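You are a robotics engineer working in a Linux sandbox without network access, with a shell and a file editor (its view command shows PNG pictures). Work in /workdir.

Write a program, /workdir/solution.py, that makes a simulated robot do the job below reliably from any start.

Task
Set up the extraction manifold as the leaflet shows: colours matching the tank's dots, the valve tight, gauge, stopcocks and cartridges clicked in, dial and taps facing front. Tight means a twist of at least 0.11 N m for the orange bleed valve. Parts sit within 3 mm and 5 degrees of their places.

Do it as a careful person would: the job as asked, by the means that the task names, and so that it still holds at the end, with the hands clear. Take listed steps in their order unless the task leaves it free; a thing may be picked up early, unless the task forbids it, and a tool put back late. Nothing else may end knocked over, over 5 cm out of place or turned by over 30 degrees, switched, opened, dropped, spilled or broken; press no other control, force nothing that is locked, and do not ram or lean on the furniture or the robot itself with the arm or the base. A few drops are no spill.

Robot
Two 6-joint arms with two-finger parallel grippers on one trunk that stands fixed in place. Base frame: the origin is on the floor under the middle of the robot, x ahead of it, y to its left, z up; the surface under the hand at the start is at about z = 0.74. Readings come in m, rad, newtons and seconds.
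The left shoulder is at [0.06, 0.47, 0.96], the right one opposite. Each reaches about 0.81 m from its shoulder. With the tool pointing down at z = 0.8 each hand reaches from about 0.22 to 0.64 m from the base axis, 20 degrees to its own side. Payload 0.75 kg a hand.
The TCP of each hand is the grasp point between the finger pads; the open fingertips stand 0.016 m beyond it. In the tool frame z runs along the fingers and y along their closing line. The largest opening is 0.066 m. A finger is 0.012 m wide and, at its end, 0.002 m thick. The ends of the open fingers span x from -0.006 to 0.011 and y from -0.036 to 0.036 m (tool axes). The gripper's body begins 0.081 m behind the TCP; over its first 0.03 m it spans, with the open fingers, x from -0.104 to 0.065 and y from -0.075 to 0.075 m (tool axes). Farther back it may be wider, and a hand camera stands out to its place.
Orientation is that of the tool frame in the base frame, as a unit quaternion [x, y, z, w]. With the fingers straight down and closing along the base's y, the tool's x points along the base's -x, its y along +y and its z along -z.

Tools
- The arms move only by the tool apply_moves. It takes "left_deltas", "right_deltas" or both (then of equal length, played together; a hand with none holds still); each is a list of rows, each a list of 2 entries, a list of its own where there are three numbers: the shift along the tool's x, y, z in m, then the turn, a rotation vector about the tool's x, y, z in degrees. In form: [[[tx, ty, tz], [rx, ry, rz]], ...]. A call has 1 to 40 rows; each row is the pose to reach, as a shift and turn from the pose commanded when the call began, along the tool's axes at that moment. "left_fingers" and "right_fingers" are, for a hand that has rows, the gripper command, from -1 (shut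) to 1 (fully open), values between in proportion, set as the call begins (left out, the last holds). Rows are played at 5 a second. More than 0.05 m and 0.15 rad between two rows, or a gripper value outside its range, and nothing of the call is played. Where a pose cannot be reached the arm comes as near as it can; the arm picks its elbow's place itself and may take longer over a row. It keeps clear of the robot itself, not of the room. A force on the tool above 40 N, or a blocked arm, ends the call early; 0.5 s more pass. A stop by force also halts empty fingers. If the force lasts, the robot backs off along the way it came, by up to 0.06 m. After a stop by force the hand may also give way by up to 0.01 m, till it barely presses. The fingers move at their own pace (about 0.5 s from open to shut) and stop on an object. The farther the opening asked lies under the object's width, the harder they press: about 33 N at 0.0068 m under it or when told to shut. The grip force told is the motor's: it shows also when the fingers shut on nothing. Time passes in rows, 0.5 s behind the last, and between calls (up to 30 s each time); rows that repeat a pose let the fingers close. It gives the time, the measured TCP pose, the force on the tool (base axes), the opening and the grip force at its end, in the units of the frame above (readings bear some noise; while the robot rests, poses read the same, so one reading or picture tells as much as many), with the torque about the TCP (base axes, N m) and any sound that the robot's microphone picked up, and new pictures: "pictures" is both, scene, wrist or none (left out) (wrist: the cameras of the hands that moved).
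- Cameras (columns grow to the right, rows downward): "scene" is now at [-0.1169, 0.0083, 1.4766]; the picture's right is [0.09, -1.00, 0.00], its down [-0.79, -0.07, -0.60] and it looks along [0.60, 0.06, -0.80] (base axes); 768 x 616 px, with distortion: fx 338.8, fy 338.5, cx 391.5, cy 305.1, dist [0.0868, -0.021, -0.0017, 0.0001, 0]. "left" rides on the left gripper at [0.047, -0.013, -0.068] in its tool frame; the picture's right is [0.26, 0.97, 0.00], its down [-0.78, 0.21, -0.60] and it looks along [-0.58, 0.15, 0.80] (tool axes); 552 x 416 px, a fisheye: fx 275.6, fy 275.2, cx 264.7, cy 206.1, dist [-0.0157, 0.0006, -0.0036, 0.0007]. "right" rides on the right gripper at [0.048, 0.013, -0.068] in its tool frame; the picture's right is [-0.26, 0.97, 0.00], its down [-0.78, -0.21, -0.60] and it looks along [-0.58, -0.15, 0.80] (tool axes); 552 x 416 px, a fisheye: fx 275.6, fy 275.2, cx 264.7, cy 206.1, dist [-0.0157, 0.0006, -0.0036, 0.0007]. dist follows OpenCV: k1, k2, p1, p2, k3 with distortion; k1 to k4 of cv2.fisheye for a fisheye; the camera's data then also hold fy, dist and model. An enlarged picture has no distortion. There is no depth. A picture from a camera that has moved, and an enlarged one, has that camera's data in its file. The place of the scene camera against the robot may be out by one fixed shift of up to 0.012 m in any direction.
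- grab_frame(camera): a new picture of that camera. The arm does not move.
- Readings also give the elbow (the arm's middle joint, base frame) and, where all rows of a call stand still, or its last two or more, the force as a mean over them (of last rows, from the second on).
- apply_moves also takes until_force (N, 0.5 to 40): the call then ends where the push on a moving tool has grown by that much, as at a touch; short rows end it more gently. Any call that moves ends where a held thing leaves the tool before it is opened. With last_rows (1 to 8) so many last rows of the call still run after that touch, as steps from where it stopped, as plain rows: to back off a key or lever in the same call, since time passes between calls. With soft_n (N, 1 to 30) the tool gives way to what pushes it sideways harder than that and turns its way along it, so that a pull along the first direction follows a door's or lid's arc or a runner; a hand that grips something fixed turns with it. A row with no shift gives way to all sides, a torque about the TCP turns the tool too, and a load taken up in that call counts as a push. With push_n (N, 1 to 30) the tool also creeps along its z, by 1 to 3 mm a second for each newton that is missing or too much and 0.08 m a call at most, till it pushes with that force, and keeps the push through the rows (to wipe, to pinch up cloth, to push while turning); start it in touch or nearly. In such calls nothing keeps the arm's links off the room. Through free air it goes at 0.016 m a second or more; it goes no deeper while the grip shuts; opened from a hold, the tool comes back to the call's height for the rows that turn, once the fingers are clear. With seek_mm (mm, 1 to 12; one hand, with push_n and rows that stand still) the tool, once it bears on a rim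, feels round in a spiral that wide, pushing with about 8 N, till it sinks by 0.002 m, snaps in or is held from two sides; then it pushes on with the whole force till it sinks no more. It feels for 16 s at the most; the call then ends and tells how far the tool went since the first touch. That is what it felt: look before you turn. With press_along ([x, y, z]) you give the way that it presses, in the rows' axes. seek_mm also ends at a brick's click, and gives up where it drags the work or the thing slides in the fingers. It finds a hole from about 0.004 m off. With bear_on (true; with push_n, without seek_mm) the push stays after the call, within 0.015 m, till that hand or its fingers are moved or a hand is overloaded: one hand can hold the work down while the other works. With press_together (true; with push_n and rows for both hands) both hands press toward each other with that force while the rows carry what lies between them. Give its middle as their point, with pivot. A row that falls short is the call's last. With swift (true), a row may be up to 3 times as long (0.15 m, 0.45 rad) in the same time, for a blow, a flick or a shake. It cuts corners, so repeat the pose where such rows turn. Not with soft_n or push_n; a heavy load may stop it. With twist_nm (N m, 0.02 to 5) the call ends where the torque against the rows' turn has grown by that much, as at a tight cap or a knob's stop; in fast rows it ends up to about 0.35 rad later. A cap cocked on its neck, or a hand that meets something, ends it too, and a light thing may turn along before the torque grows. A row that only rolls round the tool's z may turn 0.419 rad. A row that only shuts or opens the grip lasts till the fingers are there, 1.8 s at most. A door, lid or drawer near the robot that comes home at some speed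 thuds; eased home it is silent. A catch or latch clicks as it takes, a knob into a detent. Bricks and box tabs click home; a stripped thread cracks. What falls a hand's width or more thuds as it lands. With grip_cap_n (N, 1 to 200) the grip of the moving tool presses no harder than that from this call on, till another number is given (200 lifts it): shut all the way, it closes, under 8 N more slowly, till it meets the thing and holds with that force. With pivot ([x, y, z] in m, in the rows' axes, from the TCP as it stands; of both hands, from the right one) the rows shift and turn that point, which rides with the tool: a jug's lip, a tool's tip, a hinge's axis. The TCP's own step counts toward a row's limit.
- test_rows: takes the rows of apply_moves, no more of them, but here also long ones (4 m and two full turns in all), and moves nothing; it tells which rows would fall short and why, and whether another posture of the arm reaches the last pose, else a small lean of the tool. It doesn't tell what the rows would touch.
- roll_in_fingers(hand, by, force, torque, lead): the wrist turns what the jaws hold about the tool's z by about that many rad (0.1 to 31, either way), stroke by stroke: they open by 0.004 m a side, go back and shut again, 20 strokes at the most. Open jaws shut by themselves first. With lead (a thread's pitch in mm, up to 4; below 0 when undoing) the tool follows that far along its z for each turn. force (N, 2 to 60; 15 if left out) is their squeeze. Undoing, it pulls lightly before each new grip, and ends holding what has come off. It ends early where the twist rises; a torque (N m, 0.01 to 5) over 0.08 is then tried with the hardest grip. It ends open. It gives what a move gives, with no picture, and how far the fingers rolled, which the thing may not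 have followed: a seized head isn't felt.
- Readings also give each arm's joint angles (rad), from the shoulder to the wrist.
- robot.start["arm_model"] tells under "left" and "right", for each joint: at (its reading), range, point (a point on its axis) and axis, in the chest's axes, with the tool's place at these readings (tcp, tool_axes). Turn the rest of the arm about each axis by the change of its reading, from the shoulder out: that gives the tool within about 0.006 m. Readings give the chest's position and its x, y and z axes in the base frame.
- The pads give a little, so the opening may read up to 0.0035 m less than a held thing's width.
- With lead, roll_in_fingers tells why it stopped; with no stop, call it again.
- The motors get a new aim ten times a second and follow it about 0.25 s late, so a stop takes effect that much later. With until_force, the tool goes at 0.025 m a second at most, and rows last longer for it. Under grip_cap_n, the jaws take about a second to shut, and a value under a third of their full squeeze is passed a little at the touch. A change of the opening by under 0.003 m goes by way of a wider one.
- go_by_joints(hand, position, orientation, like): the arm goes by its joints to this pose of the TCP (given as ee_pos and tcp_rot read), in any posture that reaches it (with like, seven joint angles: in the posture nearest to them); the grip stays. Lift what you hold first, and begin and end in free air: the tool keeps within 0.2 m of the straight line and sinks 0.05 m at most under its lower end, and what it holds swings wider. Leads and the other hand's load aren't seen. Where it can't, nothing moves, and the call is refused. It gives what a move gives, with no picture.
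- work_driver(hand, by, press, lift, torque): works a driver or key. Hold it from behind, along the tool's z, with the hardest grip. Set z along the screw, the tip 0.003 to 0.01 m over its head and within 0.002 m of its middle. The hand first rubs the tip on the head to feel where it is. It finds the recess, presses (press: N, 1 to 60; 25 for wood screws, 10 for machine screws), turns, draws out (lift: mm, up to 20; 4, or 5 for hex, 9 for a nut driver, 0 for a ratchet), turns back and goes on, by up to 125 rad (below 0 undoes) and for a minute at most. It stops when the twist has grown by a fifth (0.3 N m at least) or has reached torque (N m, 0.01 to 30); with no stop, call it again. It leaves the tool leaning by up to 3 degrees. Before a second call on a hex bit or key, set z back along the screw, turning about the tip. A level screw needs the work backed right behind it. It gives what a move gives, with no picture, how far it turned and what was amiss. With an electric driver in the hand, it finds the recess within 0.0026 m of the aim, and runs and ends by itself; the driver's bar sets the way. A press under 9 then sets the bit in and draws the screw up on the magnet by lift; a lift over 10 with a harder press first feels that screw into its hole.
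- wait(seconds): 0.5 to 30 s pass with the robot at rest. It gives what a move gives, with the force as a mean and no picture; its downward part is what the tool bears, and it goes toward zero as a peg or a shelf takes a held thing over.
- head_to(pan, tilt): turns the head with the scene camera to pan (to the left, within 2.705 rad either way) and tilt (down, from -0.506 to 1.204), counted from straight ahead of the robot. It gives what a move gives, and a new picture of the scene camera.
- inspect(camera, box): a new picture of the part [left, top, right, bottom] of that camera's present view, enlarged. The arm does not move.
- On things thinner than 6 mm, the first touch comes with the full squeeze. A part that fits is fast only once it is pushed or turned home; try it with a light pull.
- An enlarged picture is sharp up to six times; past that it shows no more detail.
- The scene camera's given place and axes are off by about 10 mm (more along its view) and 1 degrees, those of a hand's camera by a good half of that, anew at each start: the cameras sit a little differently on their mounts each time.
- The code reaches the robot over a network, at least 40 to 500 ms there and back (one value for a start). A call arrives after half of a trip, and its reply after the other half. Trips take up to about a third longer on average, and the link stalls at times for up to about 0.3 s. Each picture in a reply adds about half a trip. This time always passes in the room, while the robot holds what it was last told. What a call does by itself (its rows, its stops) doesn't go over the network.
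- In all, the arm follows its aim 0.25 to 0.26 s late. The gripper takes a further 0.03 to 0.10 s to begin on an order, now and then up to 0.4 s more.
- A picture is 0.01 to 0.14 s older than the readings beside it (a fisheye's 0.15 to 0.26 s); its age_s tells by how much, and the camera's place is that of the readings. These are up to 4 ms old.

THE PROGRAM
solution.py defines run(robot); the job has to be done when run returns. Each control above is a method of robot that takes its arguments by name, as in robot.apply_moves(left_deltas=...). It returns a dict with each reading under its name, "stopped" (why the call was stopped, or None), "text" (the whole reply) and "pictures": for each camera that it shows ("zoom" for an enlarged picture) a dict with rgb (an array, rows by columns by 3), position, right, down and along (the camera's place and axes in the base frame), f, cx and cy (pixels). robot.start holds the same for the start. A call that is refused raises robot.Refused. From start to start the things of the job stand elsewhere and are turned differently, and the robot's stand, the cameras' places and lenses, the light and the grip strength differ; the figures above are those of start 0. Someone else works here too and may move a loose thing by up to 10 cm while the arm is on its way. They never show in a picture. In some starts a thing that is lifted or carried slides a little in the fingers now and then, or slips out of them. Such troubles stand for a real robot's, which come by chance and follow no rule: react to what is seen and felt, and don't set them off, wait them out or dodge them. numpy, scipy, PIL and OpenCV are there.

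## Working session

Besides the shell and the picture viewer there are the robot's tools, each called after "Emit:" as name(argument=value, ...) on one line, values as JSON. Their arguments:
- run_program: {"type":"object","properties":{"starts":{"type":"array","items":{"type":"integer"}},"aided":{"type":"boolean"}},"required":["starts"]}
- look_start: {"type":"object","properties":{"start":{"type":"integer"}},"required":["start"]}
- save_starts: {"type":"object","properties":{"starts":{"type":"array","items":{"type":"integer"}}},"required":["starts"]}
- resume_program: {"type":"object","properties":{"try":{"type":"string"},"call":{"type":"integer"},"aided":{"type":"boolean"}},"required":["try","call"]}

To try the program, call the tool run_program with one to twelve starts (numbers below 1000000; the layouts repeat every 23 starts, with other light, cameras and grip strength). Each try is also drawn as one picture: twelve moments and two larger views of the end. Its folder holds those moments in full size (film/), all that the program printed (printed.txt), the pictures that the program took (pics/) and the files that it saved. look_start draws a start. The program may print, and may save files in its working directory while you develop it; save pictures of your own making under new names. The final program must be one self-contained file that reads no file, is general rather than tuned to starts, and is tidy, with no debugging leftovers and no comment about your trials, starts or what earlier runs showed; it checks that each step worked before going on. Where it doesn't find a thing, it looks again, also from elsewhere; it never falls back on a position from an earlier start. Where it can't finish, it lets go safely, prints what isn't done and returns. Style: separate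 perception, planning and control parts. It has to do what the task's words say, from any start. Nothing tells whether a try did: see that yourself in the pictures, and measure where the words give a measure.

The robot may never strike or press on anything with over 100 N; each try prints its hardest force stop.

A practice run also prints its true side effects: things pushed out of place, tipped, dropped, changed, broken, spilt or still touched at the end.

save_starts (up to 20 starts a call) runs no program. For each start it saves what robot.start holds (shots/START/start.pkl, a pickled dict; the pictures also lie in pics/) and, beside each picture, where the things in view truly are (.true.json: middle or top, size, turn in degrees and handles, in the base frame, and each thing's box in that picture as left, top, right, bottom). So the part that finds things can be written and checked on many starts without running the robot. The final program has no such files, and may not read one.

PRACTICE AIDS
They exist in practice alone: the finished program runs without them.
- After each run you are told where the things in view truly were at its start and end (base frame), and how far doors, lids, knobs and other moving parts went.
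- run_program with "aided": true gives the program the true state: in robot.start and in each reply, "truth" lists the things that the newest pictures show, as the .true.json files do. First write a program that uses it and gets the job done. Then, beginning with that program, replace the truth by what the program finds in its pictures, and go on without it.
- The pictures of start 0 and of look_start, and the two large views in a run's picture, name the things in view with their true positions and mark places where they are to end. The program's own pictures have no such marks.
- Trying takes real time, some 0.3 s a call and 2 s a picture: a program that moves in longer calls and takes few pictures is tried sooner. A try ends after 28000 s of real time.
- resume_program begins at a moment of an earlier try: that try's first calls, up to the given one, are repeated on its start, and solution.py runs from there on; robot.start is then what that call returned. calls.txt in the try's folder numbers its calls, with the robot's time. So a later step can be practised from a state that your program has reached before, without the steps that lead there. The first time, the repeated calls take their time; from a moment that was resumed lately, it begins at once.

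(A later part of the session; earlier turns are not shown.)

Emit:
run_program(starts=[0,2,3,4,5,7], aided=true)

```text
start 0: the program ran to its end; ended at 16 s after 22 calls; force stops 0; side effects: none; picture: runs/027_start0/film.png
truly, at the start (base frame, m): white tube rack middle [0.387, 0.41, 0.794], turned -91.0 degrees; cream manifold lid middle [0.624, 0.205, 0.764], turned -85.0 degrees; red collection tube middle [0.551, -0.299, 0.787], turned -94.0 degrees; yellow collection tube middle [0.558, -0.192, 0.787], turned -94.0 degrees; green collection tube middle [0.547, -0.353, 0.787], turned -94.0 degrees; blue collection tube middle [0.554, -0.245, 0.787], turned -94.0 degrees; red stopcock middle [0.376, -0.234, 0.766], turned -94.0 degrees; red extraction cartridge middle [0.487, -0.349, 0.786], turned -94.0 degrees; yellow stopcock middle [0.369, -0.342, 0.766], turned -94.0 degrees; yellow extraction cartridge middle [0.491, -0.295, 0.786], turned -94.0 degrees; green stopcock middle [0.379, -0.18, 0.766], turned -94.0 degrees; green extraction cartridge middle [0.494, -0.242, 0.786], turned -94.0 degrees; blue stopcock middle [0.394, -0.292, 0.765], turned 147.0 degrees; blue extraction cartridge middle [0.515, -0.201, 0.759], turned -57.0 degrees; vacuum gauge middle [0.43, -0.319, 0.78], turned -94.0 degrees; orange bleed valve middle [0.437, -0.211, 0.765], turned -94.0 degrees
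truly, at the end (base frame, m): white tube rack middle [0.387, 0.41, 0.794], turned -91.0 degrees; cream manifold lid middle [0.624, 0.205, 0.764], turned -85.0 degrees; red collection tube middle [0.551, -0.299, 0.787], turned -94.0 degrees; yellow collection tube middle [0.558, -0.192, 0.787], turned -94.0 degrees; green collection tube middle [0.547, -0.353, 0.787], turned -94.0 degrees; blue collection tube middle [0.554, -0.245, 0.787], turned -94.0 degrees; red stopcock middle [0.376, -0.234, 0.766], turned -94.0 degrees; red extraction cartridge middle [0.487, -0.349, 0.786], turned -94.0 degrees; yellow stopcock middle [0.369, -0.342, 0.766], turned -94.0 degrees; yellow extraction cartridge middle [0.491, -0.295, 0.786], turned -94.0 degrees; green stopcock middle [0.379, -0.18, 0.766], turned -94.0 degrees; green extraction cartridge middle [0.494, -0.242, 0.786], turned -94.0 degrees; blue stopcock middle [0.394, -0.292, 0.765], turned 147.0 degrees; blue extraction cartridge middle [0.515, -0.201, 0.759], turned -57.0 degrees; vacuum gauge middle [0.43, -0.319, 0.78], turned -94.0 degrees; orange bleed valve middle [0.437, -0.211, 0.765], turned -94.0 degrees

start 2: the program ran to its end; ended at 17 s after 22 calls; force stops 0; side effects: none; picture: runs/027_start2/film.png
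truly, at the start (base frame, m): white tube rack middle [0.373, 0.383, 0.794], turned -55.0 degrees; cream manifold lid middle [0.599, 0.511, 0.772], turned 180.0 degrees; red collection tube middle [0.583, -0.247, 0.787], turned -90.0 degrees; yellow collection tube middle [0.583, -0.139, 0.787], turned -90.0 degrees; green collection tube middle [0.583, -0.301, 0.787], turned -90.0 degrees; blue collection tube middle [0.583, -0.193, 0.787], turned -90.0 degrees; red stopcock middle [0.404, -0.193, 0.766], turned -90.0 degrees; red extraction cartridge middle [0.533, -0.32, 0.786], turned -137.0 degrees; yellow stopcock middle [0.404, -0.301, 0.766], turned -90.0 degrees; yellow extraction cartridge middle [0.523, -0.247, 0.786], turned -90.0 degrees; green stopcock middle [0.404, -0.139, 0.766], turned -90.0 degrees; green extraction cartridge middle [0.523, -0.193, 0.786], turned -90.0 degrees; blue stopcock middle [0.404, -0.247, 0.766], turned -90.0 degrees; blue extraction cartridge middle [0.523, -0.139, 0.786], turned -90.0 degrees; vacuum gauge middle [0.501, -0.441, 0.757], turned 126.0 degrees; orange bleed valve middle [0.461, -0.19, 0.76], turned -152.0 degrees
truly, at the end (base frame, m): white tube rack middle [0.373, 0.383, 0.794], turned -55.0 degrees; cream manifold lid middle [0.599, 0.511, 0.772], turned 180.0 degrees; red collection tube middle [0.583, -0.247, 0.787], turned -90.0 degrees; yellow collection tube middle [0.583, -0.139, 0.787], turned -90.0 degrees; green collection tube middle [0.583, -0.301, 0.787], turned -90.0 degrees; blue collection tube middle [0.583, -0.193, 0.787], turned -90.0 degrees; red stopcock middle [0.404, -0.193, 0.766], turned -90.0 degrees; red extraction cartridge middle [0.533, -0.32, 0.786], turned -137.0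 degrees; yellow stopcock middle [0.404, -0.301, 0.766], turned -90.0 degrees; yellow extraction cartridge middle [0.523, -0.247, 0.786], turned -90.0 degrees; green stopcock middle [0.404, -0.139, 0.766], turned -90.0 degrees; green extraction cartridge middle [0.523, -0.193, 0.786], turned -90.0 degrees; blue stopcock middle [0.404, -0.247, 0.766], turned -90.0 degrees; blue extraction cartridge middle [0.523, -0.139, 0.786], turned -90.0 degrees; vacuum gauge middle [0.501, -0.441, 0.757], turned 126.0 degrees; orange bleed valve middle [0.461, -0.19, 0.76], turned -152.0 degrees

start 3: the program ran to its end; ended at 14 s after 22 calls; force stops 0; side effects: none; picture: runs/027_start3/film.png
truly, at the start (base frame, m): white tube rack middle [0.323, 0.237, 0.794], turned 58.0 degrees; cream manifold lid middle [0.528, 0.265, 0.772], turned -89.0 degrees; red collection tube middle [0.533, -0.447, 0.787], turned -90.0 degrees; yellow collection tube middle [0.533, -0.339, 0.787], turned -90.0 degrees; green collection tube middle [0.533, -0.501, 0.787], turned -90.0 degrees; blue collection tube middle [0.533, -0.393, 0.787], turned -90.0 degrees; red stopcock middle [0.339, -0.386, 0.765], turned -67.0 degrees; red extraction cartridge middle [0.473, -0.501, 0.786], turned -90.0 degrees; yellow stopcock middle [0.354, -0.501, 0.766], turned -90.0 degrees; yellow extraction cartridge middle [0.473, -0.447, 0.786], turned -90.0 degrees; green stopcock middle [0.354, -0.339, 0.766], turned -90.0 degrees; green extraction cartridge middle [0.473, -0.393, 0.786], turned -90.0 degrees; blue stopcock middle [0.354, -0.447, 0.766], turned -90.0 degrees; blue extraction cartridge middle [0.473, -0.339, 0.786], turned -90.0 degrees; vacuum gauge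 middle [0.414, -0.474, 0.78], turned -90.0 degrees; orange bleed valve middle [0.398, -0.379, 0.765], turned -127.0 degrees
truly, at the end (base frame, m): white tube rack middle [0.323, 0.237, 0.794], turned 58.0 degrees; cream manifold lid middle [0.528, 0.265, 0.772], turned -89.0 degrees; red collection tube middle [0.533, -0.447, 0.787], turned -90.0 degrees; yellow collection tube middle [0.533, -0.339, 0.787], turned -90.0 degrees; green collection tube middle [0.533, -0.501, 0.787], turned -90.0 degrees; blue collection tube middle [0.533, -0.393, 0.787], turned -90.0 degrees; red stopcock middle [0.339, -0.386, 0.765], turned -67.0 degrees; red extraction cartridge middle [0.473, -0.501, 0.786], turned -90.0 degrees; yellow stopcock middle [0.354, -0.501, 0.766], turned -90.0 degrees; yellow extraction cartridge middle [0.473, -0.447, 0.786], turned -90.0 degrees; green stopcock middle [0.354, -0.339, 0.766], turned -90.0 degrees; green extraction cartridge middle [0.473, -0.393, 0.786], turned -90.0 degrees; blue stopcock middle [0.354, -0.447, 0.766], turned -90.0 degrees; blue extraction cartridge middle [0.473, -0.339, 0.786], turned -90.0 degrees; vacuum gauge middle [0.414, -0.474, 0.78], turned -90.0 degrees; orange bleed valve middle [0.398, -0.379, 0.765], turned -127.0 degrees

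start 4: the program ran to its end; ended at 14 s after 22 calls; force stops 0; side effects: none; picture: runs/027_start4/film.png
truly, at the start (base frame, m): white tube rack middle [0.377, 0.473, 0.793], turned 101.0 degrees; cream manifold lid middle [0.599, 0.368, 0.772], turned 45.0 degrees; red collection tube middle [0.589, -0.356, 0.787], turned -85.0 degrees; yellow collection tube middle [0.58, -0.248, 0.787], turned -85.0 degrees; green collection tube middle [0.594, -0.409, 0.787], turned -85.0 degrees; blue collection tube middle [0.585, -0.302, 0.787], turned -85.0 degrees; red stopcock middle [0.405, -0.297, 0.765], turned -121.0 degrees; red extraction cartridge middle [0.534, -0.414, 0.786], turned -85.0 degrees; yellow stopcock middle [0.425, -0.415, 0.765], turned -12.0 degrees; yellow extraction cartridge middle [0.529, -0.36, 0.786], turned -85.0 degrees; green stopcock middle [0.402, -0.263, 0.766], turned -85.0 degrees; green extraction cartridge middle [0.525, -0.307, 0.786], turned -85.0 degrees; blue stopcock middle [0.411, -0.37, 0.766], turned -85.0 degrees; blue extraction cartridge middle [0.542, -0.256, 0.759], turned -25.0 degrees; vacuum gauge middle [0.484, -0.372, 0.78], turned 97.0 degrees; orange bleed valve middle [0.464, -0.285, 0.765], turned -85.0 degrees
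truly, at the end (base frame, m): white tube rack middle [0.377, 0.473, 0.793], turned 101.0 degrees; cream manifold lid middle [0.599, 0.368, 0.772], turned 45.0 degrees; red collection tube middle [0.589, -0.356, 0.787], turned -85.0 degrees; yellow collection tube middle [0.58, -0.248, 0.787], turned -85.0 degrees; green collection tube middle [0.594, -0.409, 0.787], turned -85.0 degrees; blue collection tube middle [0.585, -0.302, 0.787], turned -85.0 degrees; red stopcock middle [0.405, -0.297, 0.765], turned -121.0 degrees; red extraction cartridge middle [0.534, -0.414, 0.786], turned -85.0 degrees; yellow stopcock middle [0.425, -0.415, 0.765], turned -12.0 degrees; yellow extraction cartridge middle [0.529, -0.36, 0.786], turned -85.0 degrees; green stopcock middle [0.402, -0.263, 0.766], turned -85.0 degrees; green extraction cartridge middle [0.525, -0.307, 0.786], turned -85.0 degrees; blue stopcock middle [0.411, -0.37, 0.766], turned -85.0 degrees; blue extraction cartridge middle [0.542, -0.256, 0.759], turned -25.0 degrees; vacuum gauge middle [0.484, -0.372, 0.78], turned 97.0 degrees; orange bleed valve middle [0.464, -0.285, 0.765], turned -85.0 degrees

start 5: the program ran to its end; ended at 16 s after 22 calls; force stops 0; side effects: none; picture: runs/027_start5/film.png
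truly, at the start (base frame, m): white tube rack middle [0.437, 0.3, 0.794], turned 60.0 degrees; cream manifold lid middle [0.609, 0.359, 0.772], turned 88.0 degrees; red collection tube middle [0.65, -0.41, 0.787], turned -91.0 degrees; yellow collection tube middle [0.652, -0.302, 0.787], turned -91.0 degrees; green collection tube middle [0.649, -0.464, 0.787], turned -91.0 degrees; blue collection tube middle [0.651, -0.356, 0.787], turned -91.0 degrees; red stopcock middle [0.472, -0.354, 0.766], turned -91.0 degrees; red extraction cartridge middle [0.589, -0.463, 0.786], turned -91.0 degrees; yellow stopcock middle [0.457, -0.47, 0.765], turned -32.0 degrees; yellow extraction cartridge middle [0.59, -0.409, 0.786], turned -91.0 degrees; green stopcock middle [0.473, -0.3, 0.766], turned -91.0 degrees; green extraction cartridge middle [0.591, -0.355, 0.786], turned -91.0 degrees; blue stopcock middle [0.473, -0.438, 0.761], turned 179.0 degrees; blue extraction cartridge middle [0.592, -0.301, 0.786], turned -91.0 degrees; vacuum gauge middle [0.538, -0.451, 0.78], turned -127.0 degrees; orange bleed valve middle [0.532, -0.328, 0.765], turned -91.0 degrees
truly, at the end (base frame, m): white tube rack middle [0.437, 0.3, 0.794], turned 60.0 degrees; cream manifold lid middle [0.609, 0.359, 0.772], turned 88.0 degrees; red collection tube middle [0.65, -0.41, 0.787], turned -91.0 degrees; yellow collection tube middle [0.652, -0.302, 0.787], turned -91.0 degrees; green collection tube middle [0.649, -0.464, 0.787], turned -91.0 degrees; blue collection tube middle [0.651, -0.356, 0.787], turned -91.0 degrees; red stopcock middle [0.472, -0.354, 0.766], turned -91.0 degrees; red extraction cartridge middle [0.589, -0.463, 0.786], turned -91.0 degrees; yellow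 stopcock middle [0.457, -0.47, 0.765], turned -32.0 degrees; yellow extraction cartridge middle [0.59, -0.409, 0.786], turned -91.0 degrees; green stopcock middle [0.473, -0.3, 0.766], turned -91.0 degrees; green extraction cartridge middle [0.591, -0.355, 0.786], turned -91.0 degrees; blue stopcock middle [0.473, -0.438, 0.761], turned 179.0 degrees; blue extraction cartridge middle [0.592, -0.301, 0.786], turned -91.0 degrees; vacuum gauge middle [0.538, -0.451, 0.78], turned -127.0 degrees; orange bleed valve middle [0.532, -0.328, 0.765], turned -91.0 degrees

start 7: the program ran to its end; ended at 18 s after 22 calls; force stops 0; side effects: none; picture: runs/027_start7/film.png
truly, at the start (base frame, m): white tube rack middle [0.409, 0.402, 0.794], turned 21.0 degrees; cream manifold lid middle [0.332, 0.139, 0.762], turned 85.0 degrees; red collection tube middle [0.533, -0.297, 0.787], turned -90.0 degrees; yellow collection tube middle [0.533, -0.189, 0.787], turned -90.0 degrees; green collection tube middle [0.533, -0.351, 0.787], turned -90.0 degrees; blue collection tube middle [0.533, -0.243, 0.787], turned -90.0 degrees; red stopcock middle [0.354, -0.243, 0.766], turned -90.0 degrees; red extraction cartridge middle [0.473, -0.351, 0.786], turned -90.0 degrees; yellow stopcock middle [0.354, -0.351, 0.766], turned -90.0 degrees; yellow extraction cartridge middle [0.473, -0.297, 0.786], turned -90.0 degrees; green stopcock middle [0.351, -0.2, 0.765], turned 118.0 degrees; green extraction cartridge middle [0.473, -0.243, 0.786], turned -90.0 degrees; blue stopcock middle [0.354, -0.297, 0.766], turned -90.0 degrees; blue extraction cartridge middle [0.46, -0.21, 0.786], turned 160.0 degrees; vacuum gauge middle [0.414, -0.324, 0.78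], turned -90.0 degrees; orange bleed valve middle [0.403, -0.247, 0.763], turned -6.0 degrees
truly, at the end (base frame, m): white tube rack middle [0.409, 0.402, 0.794], turned 21.0 degrees; cream manifold lid middle [0.332, 0.139, 0.762], turned 85.0 degrees; red collection tube middle [0.533, -0.297, 0.787], turned -90.0 degrees; yellow collection tube middle [0.533, -0.189, 0.787], turned -90.0 degrees; green collection tube middle [0.533, -0.351, 0.787], turned -90.0 degrees; blue collection tube middle [0.533, -0.243, 0.787], turned -90.0 degrees; red stopcock middle [0.354, -0.243, 0.766], turned -90.0 degrees; red extraction cartridge middle [0.473, -0.351, 0.786], turned -90.0 degrees; yellow stopcock middle [0.354, -0.351, 0.766], turned -90.0 degrees; yellow extraction cartridge middle [0.473, -0.297, 0.786], turned -90.0 degrees; green stopcock middle [0.351, -0.2, 0.765], turned 118.0 degrees; green extraction cartridge middle [0.473, -0.243, 0.786], turned -90.0 degrees; blue stopcock middle [0.354, -0.297, 0.766], turned -90.0 degrees; blue extraction cartridge middle [0.46, -0.21, 0.786], turned 160.0 degrees; vacuum gauge middle [0.414, -0.324, 0.78], turned -90.0 degrees; orange bleed valve middle [0.403, -0.247, 0.763], turned -6.0 degrees
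```

```bash
cd /workdir; ls; ls dev dev/src mosaics shots; wc -l dev/src/*.py dev/*.py
```

```text
dev
mosaics
pics
runs
shots
solution.py
start0
dev:
__pycache__
lg
lib.py
mont.py
old
ortho.py
shapecal.py
showlog.py
src
truth.py
x3.py

dev/src:
__pycache__
a_geom.py
b_solid.py
c_things.py
d_fit.py
e1_arm.py
e2_eyes.py
f_world.py
g_plan.py
h_hand.py
i_job.py

mosaics:
0.pkl
2.pkl
3.pkl
4.pkl
5.pkl
7.pkl

shots:
0
1
10
11
2
3
4
5
6
7
8
9
  174 dev/src/a_geom.py
  136 dev/src/b_solid.py
  208 dev/src/c_things.py
  395 dev/src/d_fit.py
   72 dev/src/e1_arm.py
   34 dev/src/e2_eyes.py
   85 dev/src/f_world.py
  250 dev/src/g_plan.py
  161 dev/src/h_hand.py
  188 dev/src/i_job.py
   26 dev/lib.py
   17 dev/mont.py
   13 dev/ortho.py
  114 dev/shapecal.py
    6 dev/showlog.py
    6 dev/truth.py
   79 dev/x3.py
 1964 total
```

```bash
cd /workdir; cat dev/src/a_geom.py dev/src/b_solid.py
```

```text
"""Sets up the extraction manifold as its leaflet shows.

The parts of this file: geometry, shapes, perception, planning, control, and the job itself.
Lengths are in metres and angles in radians; a pose is a 4 x 4 matrix.
"""
import dataclasses
import itertools
import math

import cv2
import numpy as np
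from scipy.spatial.transform import Rotation

cv2.setNumThreads(1)

# ======================================================================================
# Geometry
# ======================================================================================

MM = 1e-3
DEG = math.pi / 180
EX, EY, EZ = np.eye(3)


def unit(v):
    v = np.asarray(v, float)
    return v / np.maximum(np.linalg.norm(v, axis=-1, keepdims=True), 1e-12)


def norm(v):
    return float(np.linalg.norm(v))


def wrap(angle):
    return (angle + math.pi) % (2 * math.pi) - math.pi


def angle_between(a, b):
    return math.acos(min(1.0, max(-1.0, float(unit(a) @ unit(b)))))


def skew(v):
    return np.array([[0, -v[2], v[1]], [v[2], 0, -v[0]], [-v[1], v[0], 0]], float)


def rot(vector):
    """Rotation matrix of a rotation vector."""
    return cv2.Rodrigues(np.asarray(vector, float))[0]


def rotvec(matrix):
    return Rotation.from_matrix(matrix).as_rotvec()


def rot_x(a):
    c, s = math.cos(a), math.sin(a)
    return np.array([[1, 0, 0], [0, c, -s], [0, s, c]])


def rot_y(a):
    c, s = math.cos(a), math.sin(a)
    return np.array([[c, 0, s], [0, 1, 0], [-s, 0, c]])


def rot_z(a):
    c, s = math.cos(a), math.sin(a)
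    return np.array([[c, -s, 0], [s, c, 0], [0, 0, 1]])


def pose(position=(0, 0, 0), rotation=None):
    out = np.eye(4)
    out[:3, 3] = position
    if rotation is not None:
        out[:3, :3] = rotation
    return out


def inv(T):
    return pose(-T[:3, :3].T @ T[:3, 3], T[:3, :3].T)


def apply(T, points):
    return np.asarray(points, float) @ T[:3, :3].T + T[:3, 3]


def shifted(T, shift):
    return pose(T[:3, 3] + shift, T[:3, :3])


def nudged(T, step):
    """T after a shift and a turn (six numbers) in its own axes."""
    return T @ pose(step[:3], rot(step[3:]))


def step_between(A, B):
    """The six numbers with which nudged takes A to B."""
    D = inv(A) @ B
    return np.r_[D[:3, 3], rotvec(D[:3, :3])]


def frame_along(z, x_hint=EX):
    """A rotation with the given z axis and its x axis as near to the hint as can be."""
    z = unit(z)
    x = x_hint - (x_hint @ z) * z
    if norm(x) < 1e-6:
        x = np.cross(z, EY if abs(z[1]) < 0.9 else EZ)
    x = unit(x)
    return np.column_stack([x, np.cross(z, x), z])


def leaning(heading, lean):
    """The tool's axes when it points down but leans so that its fingers go toward the heading."""
    return rot_z(heading) @ rot_y(-lean) @ np.diag([-1.0, 1, -1])


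class Chain:
    """Kinematics of one arm. Joints: waist, shoulder, elbow, forearm roll, wrist pitch, wrist roll."""

    UPPER = np.array([0.06, 0.0, 0.3])
    FORE = 0.3
    HAND = 0.2
    TOOL_AXES = np.array([[0.0, 0, 1], [0, 1, 0], [-1, 0, 0]])
    USED = [0, 1, 3, 4, 5, 6]

    def __init__(self, model, chest):
        self.shoulder = np.array(model['point'][1]) + chest
        self.sign = 1.0 if model['axis'][0][2] > 0 else -1.0
        self.limits = np.array(model['range'])[self.USED]
        self.limits[2, 0] = max(self.limits[2, 0], 0.36)
        self.limits[4, 0] = max(self.limits[4, 0], 0.15)

    def links(self, q):
        """The joints' places and axes, and the tool's pose."""
        s = self.sign
        R1 = rot_z(s * q[0])
        R2 = R1 @ rot_y(q[1])
        R3 = R2 @ rot_y(q[2] - math.pi / 2)
        R4 = R3 @ rot_x(s * q[3])
        R5 = R4 @ rot_y(q[4])
        R6 = R5 @ rot_x(s * q[5])
        elbow = self.shoulder + R2 @ self.UPPER
        wrist = elbow + R3[:, 0] * self.FORE
        points = np.array([self.shoulder, self.shoulder, elbow, wrist, wrist, wrist])
        axes = np.array([s * EZ, R1[:, 1], R1[:, 1], s * R3[:, 0], R4[:, 1], s * R5[:, 0]])
        return points, axes, pose(wrist + R6[:, 0] * self.HAND, R6 @ self.TOOL_AXES)

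    def forward(self, q):
        return self.links(q)[2]

    def jacobian(self, q):
        """Shift and turn of the tool, in base axes, for each joint's turn."""
        points, axes, tool = self.links(q)
        return np.vstack([np.cross(axes, tool[:3, 3] - points).T, axes.T])

    def inverse(self, T):
        """Joint angles for a tool pose, or for a stack of them, with the elbow up; NaN where it is out of reach."""
        w = T[..., :3, 3] - self.HAND * T[..., :3, 2] - self.shoulder
        upper, lean = math.hypot(self.UPPER[0], self.UPPER[2]), math.atan2(self.UPPER[0], self.UPPER[2])
        c = ((w * w).sum(-1) - upper ** 2 - self.FORE ** 2) / (2 * upper * self.FORE)
        bend = np.arccos(np.where(np.abs(c) < 1, c, np.nan))
        heading = np.arctan2(w[..., 1], w[..., 0])
        rise = (np.arctan2(w[..., 2], np.hypot(w[..., 0], w[..., 1]))
                + np.arctan2(self.FORE * np.sin(bend), upper + self.FORE * c))
        dip = bend - rise
        ch, sh, cd, sd = np.cos(heading), np.sin(heading), np.cos(dip), np.sin(dip)
        fore = np.stack([np.stack(axis, -1) for axis in ((ch * cd, sh * cd, -sd), (-sh, ch, 0 * ch), (ch * sd, sh * sd, cd))], -2)
        M = fore @ T[..., :3, :3] @ self.TOOL_AXES.T
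        s = self.sign
        return np.stack([s * heading, math.pi / 2 - lean - rise, bend + lean, s * np.arctan2(M[..., 1, 0], -M[..., 2, 0]),
                         np.arccos(np.clip(M[..., 0, 0], -1, 1)), s * np.arctan2(M[..., 0, 1], M[..., 0, 2])], -1)

    def room(self, q):
        """How far joint angles are from the nearest limit, the stretched elbow and the straight wrist; below 0 beyond."""
        return np.nan_to_num(np.minimum(q - self.limits[:, 0], self.limits[:, 1] - q).min(-1), nan=-1.0)

# ======================================================================================
# Shapes
# ======================================================================================

(UNKNOWN, RED, YELLOW, GREEN, BLUE, ORANGE, BRASS, WHITE, BLACK, GREY, MINT, TABLE, HOLE, GLASS,
 ROBOT) = range(15)
COLOURS = {RED: 'red', YELLOW: 'yellow', GREEN: 'green', BLUE: 'blue'}
VAGUE = (UNKNOWN, HOLE)
NO_EDGES, TOP_EDGES, ALL_EDGES = range(3)


class Shape:
    """Six-sided blocks and round rods in a thing's own frame. They are entered in mm; glass is solid but unseen."""

    FACES = [(0, 1, 3, 2), (4, 6, 7, 5), (0, 4, 5, 1), (2, 3, 7, 6), (0, 2, 6, 4), (1, 5, 7, 3)]
    EDGES = [(i, i | b) for i in range(8) for b in (1, 2, 4) if not i & b]

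    def __init__(self):
        self.blocks, self.rods = [], []

    def block(self, corners, paint, traced=ALL_EDGES):
        """Corners in the order of a box's: z changes fastest, then y, then x."""
        self.blocks.append((np.array(corners, float) * MM, paint, NO_EDGES if paint == GLASS else traced))

    def box(self, x, y, z, paint, traced=ALL_EDGES):
        self.block(list(itertools.product(sorted(x), sorted(y), sorted(z))), paint, traced)

    def rod(self, a, b, radius, paint, bore=0.0, traced=ALL_EDGES):
        self.rods.append((np.array(a, float) * MM, np.array(b, float) * MM, radius * MM, bore * MM, paint,
                          NO_EDGES if paint == GLASS else traced))

    def post(self, x, y, z, radius, paint, bore=0.0, traced=ALL_EDGES):
        self.rod((x, y, z[0]), (x, y, z[1]), radius, paint, bore, traced)

    def done(self):
        self.corners = corners = np.array([b[0] for b in self.blocks]).reshape(-1, 8, 3)
        quads = corners[:, self.FACES]
        normals = unit(np.cross(quads[:, :, 2] - quads[:, :, 0], quads[:, :, 3] - quads[:, :, 1]))
        outward = np.sign(np.einsum('kfi,kfi->kf', normals, quads.mean(2) - corners.mean(1)[:, None]))
        self.normals = normals * outward[..., None]
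        self.offsets = np.einsum('kfi,kfi->kf', self.normals, quads.mean(2))
        self.lines = np.array([c[list(edge)] for c, _, traced in self.blocks for edge in self.EDGES
                               if traced == ALL_EDGES or (traced == TOP_EDGES and edge[0] & 1)]).reshape(-1, 2, 3)
        self.base, self.top = (np.array([r[i] for r in self.rods]).reshape(-1, 3) for i in (0, 1))
        self.radius, self.bore, self.traced = (np.array([r[i] for r in self.rods], float) for i in (2, 3, 5))
        self.length = np.linalg.norm(self.top - self.base, axis=1)
        self.axis = unit(self.top - self.base)
        self.paints = np.array([b[1] for b in self.blocks] + [r[4] for r in self.rods])
        self.traceable = len(self.lines) > 0 or (self.traced > NO_EDGES).any()
        self.hull = self.skin(1.0)
        self.low, self.high = self.hull.min(0), self.hull.max(0)
        self.middle = (self.low + self.high) / 2
        self.reach = np.linalg.norm(self.hull - self.middle, axis=1).max()
        return self

    def skin(self, spacing):
        """Points all over the solids' faces, at most the spacing apart."""
        def shares(length):
            return np.linspace(0, 1, math.ceil(length / spacing) + 1)

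        points = []
        for corners in self.corners:
            steps = [shares(max(norm(corners[i | b] - corners[i]) for i in range(8) if not i & b)) for b in (4, 2, 1)]
            grid = np.stack(np.meshgrid(*steps, indexing='ij'), -1).reshape(-1, 3)
            grid = grid[((grid == 0) | (grid == 1)).any(1)]
            points.append(np.einsum('na,nb,nc,abci->ni', *np.stack([1 - grid.T, grid.T], -1), corners.reshape(2, 2, 2, 3)))
        for base, top, radius in zip(self.base, self.top, self.radius):
            turns = np.linspace(0, 2 * math.pi, max(12, math.ceil(2 * math.pi * radius / spacing)), endpoint=False)
            ring = radius * np.column_stack([np.cos(turns), np.sin(turns)]) @ frame_along(top - base)[:, :2].T
            points += [base + (top - base) * s + ring for s in shares(norm(top - base))] + [[base, top]]
        return np.vstack(points)

    def distance(self, points):
        """How far each point lies from the nearest solid; below zero inside."""
        flat = (points @ self.normals.reshape(-1, 3).T - self.offsets.ravel()).reshape(len(points), -1, 6)
        flat = np.sqrt((np.maximum(flat, 0) ** 2).sum(2)) + np.minimum(flat.max(2), 0)
        o = points[:, None] - self.base
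        height = (o * self.axis).sum(2)
        side = np.sqrt(np.maximum((o * o).sum(2) - height ** 2, 0)) - self.radius
        end = np.abs(height - self.length / 2) - self.length / 2
        round_ = np.hypot(np.maximum(side, 0), np.maximum(end, 0)) + np.minimum(np.maximum(side, end), 0)
        return np.hstack([flat, round_]).min(1)

    def cast(self, eye, rays):
        """Distance to the first seen solid along each unit ray, and its paint."""
        with np.errstate(divide='ignore', invalid='ignore'):
            slope = (rays @ self.normals.reshape(-1, 3).T).reshape(len(rays), -1, 6)
            t = (self.offsets - self.normals @ eye) / slope
            enter = np.where(slope < 0, t, -np.inf).max(2)
            flat = np.where((enter < np.where(slope > 0, t, np.inf).min(2)) & (enter > 0), enter, np.inf)
            o = eye - self.base
            height, climb = (o * self.axis).sum(1), rays @ self.axis.T
            a, b = 1 - climb ** 2, rays @ o.T - climb * height
            c = (o * o).sum(1) - height ** 2
            root = np.sqrt(b * b - a * (c - self.radius ** 2))
            ends = -height / climb, (self.length - height) / climb
            enter = np.maximum((-b - root) / a, np.minimum(*ends))
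            round_ = np.where((enter < np.minimum((root - b) / a, np.maximum(*ends))) & (enter > 0), enter, np.inf)
            bored = a * enter ** 2 + 2 * b * enter + c < self.bore ** 2
        both = np.hstack([flat, round_])
        both[:, self.paints == GLASS] = np.inf
        first, rows = both.argmin(1), np.arange(len(rays))
        hole = np.hstack([np.zeros(flat.shape, bool), bored])[rows, first]
        return both[rows, first], np.where(hole, HOLE, self.paints[first])

    def outline(self, eye, spacing):
        """Points on the traced edges as seen from the eye, about an angle of spacing apart, and the edges' directions."""
        base, top, axis, radius, bore, traced = (v[self.traced > NO_EDGES] for v in (
            self.base, self.top, self.axis, self.radius, self.bore, self.traced))
        to_eye = eye - base
        to_eye -= axis * (to_eye * axis).sum(1, keepdims=True)
        u = unit(to_eye + 1e-9)
        v = np.cross(axis, u)
        k = np.minimum(radius / np.maximum(np.linalg.norm(to_eye, axis=1), 1e-9), 1)[:, None]
        sides = [radius[:, None] * (k * u + s * np.sqrt(1 - k * k) * v) for s in (-1, 1)]
        lines = np.vstack([self.lines] + [np.stack([base + s, top + s], 1) for s in sides])
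        span = np.linalg.norm(unit(lines[:, 0] - eye) - unit(lines[:, 1] - eye), axis=1)
        which, share = self._spread(np.minimum(np.round(span / spacing), 60))
        run = lines[which, 1] - lines[which, 0]
        points, tangents = lines[which, 0] + run * share, unit(run)
        whole = traced == ALL_EDGES
        centres, radii = np.vstack([base, top, base, top]), np.r_[radius * whole, radius, bore * whole, bore]
        count = np.clip(np.round(2 * math.pi * radii / np.linalg.norm(centres - eye, axis=1) / spacing), 10, 60)
        which, share = self._spread(count * (radii > 0))
        u, v = np.tile(u, (4, 1))[which], np.tile(v, (4, 1))[which]
        c, s = np.cos(2 * math.pi * share), np.sin(2 * math.pi * share)
        return (np.vstack([points, centres[which] + radii[which, None] * (c * u + s * v)]),
                np.vstack([tangents, c * v - s * u]))

    @staticmethod
    def _spread(counts):
        counts = counts.astype(int)
        which = np.repeat(np.arange(len(counts)), counts)
        index = np.arange(len(which)) - np.repeat(np.cumsum(counts) - counts, counts)
        return which, ((index + 0.5) / counts[which])[:, None]
```

```bash
cd /workdir; cat dev/src/c_things.py
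```

```text
# The things of the job. Each stands on the origin of its frame, with its front toward -x.

TABLE_TOP = 0.74
BOARD = 10 * MM
SEATS = {RED: 82, YELLOW: 41, GREEN: -41, BLUE: -82}
PORT_Y, PORT_TOP = 158, 52.2
TANK_FLOOR, RIM = 14, 112
RACK_FLOOR, RACK_TOP = 3, 40
LID_SKIRT, LID_PLATE, LID_PORT = 6.5, 16.5, 23.7
STOPCOCK_TOP = 30.8
TUBE_ROW, CARTRIDGE_ROW, FITTING_ROW, STOPCOCK_ROW = 89.5, 29.8, -29.8, -89.5
COLUMNS = (81, 27, -27, -81)


def tank_shape():
    s = Shape()
    s.box((-55.6, 55.6), (-181.7, 181.7), (0, 7.1), WHITE, TOP_EDGES)
    s.box((-44, 44), (-109, 109), (7, TANK_FLOOR), UNKNOWN, NO_EDGES)
    for k in (-1, 1):
        s.box((-18.7, 18.7), (k * 115, k * 178.6), (7, 39.6), WHITE, TOP_EDGES)
        s.post(0, k * PORT_Y, (39.6, PORT_TOP), 8.3, BRASS, 4.6)
        s.box((k * 44.1, k * 49.8), (-114.8, 114.8), (RIM - 0.1, RIM), MINT, TOP_EDGES)
        s.box((-49.8, 49.8), (k * 109.2, k * 114.8), (RIM - 0.1, RIM), MINT, TOP_EDGES)
        s.box((k * 44, k * 50), (-115, 115), (7, RIM), GLASS)
        s.box((-50, 50), (k * 109, k * 115), (7, RIM), GLASS)
    s.rod((18, -PORT_Y, 22), (42, -PORT_Y, 22), 4, BRASS, traced=NO_EDGES)
    for colour, y in SEATS.items():
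        s.rod((-50.3, y, 96), (-50.5, y, 96), 8.99, colour, traced=TOP_EDGES)
    return s.done()


def tray_shape():
    s = Shape()
    s.box((-122.9, 115.8), (-114.7, 114.7), (-6.7, 0), GREY)
    for y in COLUMNS:
        s.post(TUBE_ROW, y, (0, 27.6), 13, GREY, 8.7, TOP_EDGES)
        s.post(CARTRIDGE_ROW, y, (0, 27.5), 13, GREY, 8.6, NO_EDGES)
        s.post(STOPCOCK_ROW, y, (0, 7), 7, GREY, 3.4, NO_EDGES)
    for y in (-54, 54):
        s.post(FITTING_ROW, y, (0, 11), 8.5, GREY, 4.6, NO_EDGES)
    return s.done()


def mat_shape():
    s = Shape()
    s.box((-120, 120), (-125, 125), (-6.7, 0), GREY)
    return s.done()


def slab_shape(x, y, z, paint):
    s = Shape()
    s.box(x, y, z, paint, NO_EDGES)
    return s.done()


def rack_shape(_):
    s = Shape()
    s.box((-41, 41), (-105.9, 105.9), (0, RACK_FLOOR), WHITE, TOP_EDGES)
    s.box((-22, 22), (-106, 106), (RACK_TOP - 3, RACK_TOP), WHITE, TOP_EDGES)
    for k in (-1, 1):
        s.box((-20, 20), (k * 100, k * 103), (RACK_FLOOR, RACK_TOP - 3), UNKNOWN, NO_EDGES)
    for y in SEATS.values():
        s.post(0, y, (RACK_TOP, RACK_TOP + 0.05), 8.8, HOLE, traced=TOP_EDGES)
        s.post(0, y, (RACK_FLOOR, 11), 11.5, UNKNOWN, traced=NO_EDGES)
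    s.post(0, 0, (RACK_FLOOR, RACK_TOP - 3), 4, UNKNOWN, traced=NO_EDGES)
    s.post(0, 0, (RACK_TOP, 87.5), 7.8, BLACK)
    return s.done()


def lid_shape(_):
    s = Shape()
    s.box((-43, 43), (-108, 108), (0, LID_SKIRT), UNKNOWN, NO_EDGES)
    s.box((-52, 52), (-117.5, 117.5), (LID_SKIRT, LID_PLATE), WHITE, TOP_EDGES)
    for colour, y in SEATS.items():
        s.post(0, y, (LID_PLATE, LID_PLATE + 0.2), 13.45, colour, traced=TOP_EDGES)
        s.post(0, y, (LID_PLATE, LID_PORT), 6.1, WHITE, 3.1)
    s.post(0, 0, (LID_PLATE, 25.8), 7.8, BLACK)
    s.post(0, 0, (25.8, 43.9), 10.8, BLACK)
    return s.done()


def tube_shape(colour):
    s = Shape()
    s.post(0, 0, (0, 75), 7.95, GLASS)
    s.post(0, 0, (52.5, 71.3), 8.02, colour, 8)
    return s.done()


def stopcock_shape(colour):
    s = Shape()
    s.post(0, 0, (0, 6.8), 2.5, colour)
    s.post(0, 0, (6.8, STOPCOCK_TOP), 5.9, colour, 4.0)
    s.rod((-8.2, 0, 14.8), (6.7, 0, 14.8), 3.8, WHITE)
    s.box((-14.9, -8.2), (-1.3, 1.3), (9.0, 20.6), WHITE)
    return s.done()


def cartridge_shape(colour):
    s = Shape()
    s.post(0, 0, (0, 9), 2.5, WHITE)
    s.post(0, 0, (9, 30), 7.7, WHITE)
    s.post(0, 0, (30, 70.8), 7.7, UNKNOWN, traced=NO_EDGES)
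    s.post(0, 0, (46.5, 66.2), 7.8, colour)
    s.post(0, 0, (70.8, 72), 10.45, colour, 6.5)
    return s.done()


def gauge_shape(_):
    s = Shape()
    s.post(0, 0, (0, 11), 4, BRASS)
    s.post(0, 0, (11, 19), 6.5, BRASS)
    s.rod((9, 0, 39.5), (-10.5, 0, 39.5), 20.75, BLACK)
    s.rod((-10.5, 0, 39.5), (-10.55, 0, 39.5), 18.5, WHITE, traced=TOP_EDGES)
    return s.done()


def valve_shape(_):
    s = Shape()
    s.post(0, 0, (0, 11), 4, BRASS)
    s.post(0, 0, (11, 17.7), 6.5, BRASS)
    s.post(0, 0, (17.7, 27.5), 12.8, ORANGE)
    s.post(0, 0, (27.5, 30), 12, ORANGE)
    return s.done()


# The hand, in the tool's frame. A finger's frame lies at its side of the opening.

FINGERTIP = np.array([3.5, 0, 16]) * MM
WIDEST = 66 * MM


def finger_shape(side):
    sections = [(16, (-1.5, 8.5), (-0.1, 1.4)), (-25, (-17, 16.4), (4.2, 19.8)), (-40, (-23.5, 21), (5.7, 25.5)),
                (-48, (-28, 30), (6.5, 28)), (-72, (-28, 30), (7, 28))]
    s = Shape()
    for k, (front, back) in enumerate(zip(sections, sections[1:])):
        s.block([(xs[i], side * ys[j], z) for i in (0, 1) for j in (0, 1) for z, xs, ys in (back, front)],
                ROBOT, NO_EDGES if k else ALL_EDGES)
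    return s.done()


def palm_shape(side):
    s = Shape()
    s.box((-24, 26), (-77, 77), (-99, -72), ROBOT, NO_EDGES)
    s.box((-40, 18), (-45, 45), (-135, -85), ROBOT, NO_EDGES)
    s.box((-114, -40), (-23, 23), (-136, -95), ROBOT, NO_EDGES)
    s.box((26, 66), (side * 1, -side * 27), (-92, -68), GLASS)
    s.rod((0, 0, -135), (0, 0, -225), 40, ROBOT, traced=NO_EDGES)
    return s.done()


def limb_shape(length):
    s = Shape()
    s.post(0, 0, (-30, length), 45, ROBOT, traced=NO_EDGES)
    return s.done()


class Kind:
    """A kind of loose part: how it can be held, how it can lie, and how it goes to its seat.

    A hold is a height, the width there, the headings that it allows (None: any) and a cost. A rest is a tilt and a
    spin, in degrees. The part enters its seat by its depth, and is clear of all around the seat at its rise.
    """

    HEADINGS = np.arange(0, 360, 15)
    DEPTH = 5 * MM

    def __init__(self, name, shape, holds, rests, yaws, depth, rise):
        self.name, self.shape, self.yaws = name, shape, np.array(yaws) * DEG
        self.rests = [rot_y(tilt * DEG) @ rot_z(spin * DEG) for tilt, spin in rests]
        self.depth, self.rise = depth * MM, rise * MM
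        self.bulky = len(rests) == 1
        leans = np.r_[-20:51:10] if self.bulky else np.r_[-130:-59:15, -50:51:10, 60:136:15]
        skin, finger = shape(RED).skin(1.5 * MM if not self.bulky else 6 * MM), finger_shape(1)
        found = []
        for height, width, headings, cost in holds:
            for lean in leans * DEG:
                fits = None
                for heading in np.array(self.HEADINGS if headings is None else headings) * DEG:
                    R = leaning(heading, lean)
                    grasp = pose(EZ * height * MM - R @ (FINGERTIP - EZ * self.DEPTH), R)
                    if fits is None or len(yaws) < len(self.HEADINGS):
                        points = apply(inv(grasp), skin)
                        points[:, 1] = np.abs(points[:, 1]) - width * MM / 2
                        points = points[points[:, 1] > 0]
                        fits = not len(points) or finger.distance(points).min() > -0.3 * MM
                    if fits:
                        found.append((grasp, width * MM, cost, lean))
        self.grasps, self.widths, self.costs, self.leans = (np.array(column) for column in zip(*found))


def make_kinds():
    any_yaw, upright = Kind.HEADINGS, (0, 0)
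    kinds = [
        Kind('valve', valve_shape, [(24, 25.6, None, 0)], [upright, (63, 0), (90, 0), (180, 0)], any_yaw, 11, 25),
        Kind('gauge', gauge_shape, [(39, 42, (0, 180), 0), (44, 20, (90, 270), 0.3)],
             [upright, (90, 0), (90, 180), (63, 90), (63, 270)], [0], 11, 25),
        Kind('rack', rack_shape, [(76, 15.4, None, 0)], [upright], [0, 180], RIM - TANK_FLOOR, 112),
        Kind('tube', tube_shape, [(68, 16, None, 0), (55, 16, None, 0.3), (38, 16, None, 0.6)],
             [upright, (90, 0), (180, 0)], any_yaw, RACK_TOP - RACK_FLOOR, 106),
        Kind('lid', lid_shape, [(36, 21.6, None, 0)], [upright], [0], LID_SKIRT, 25),
        Kind('stopcock', stopcock_shape, [(25, 12, None, 0), (16, 12, (0, 180), 0.3)],
             [upright, (90, 0), (90, 108), (90, 252), (180, 0)], [0], 6.4, 22),
        Kind('cartridge', cartridge_shape, [(42, 15.4, None, 0), (58, 15.7, None, 0.2), (26, 15.4, None, 0.1)],
             [upright, (88, 0), (180, 0)], any_yaw, 9, 22)]
    return {kind.name: kind for kind in kinds}
```

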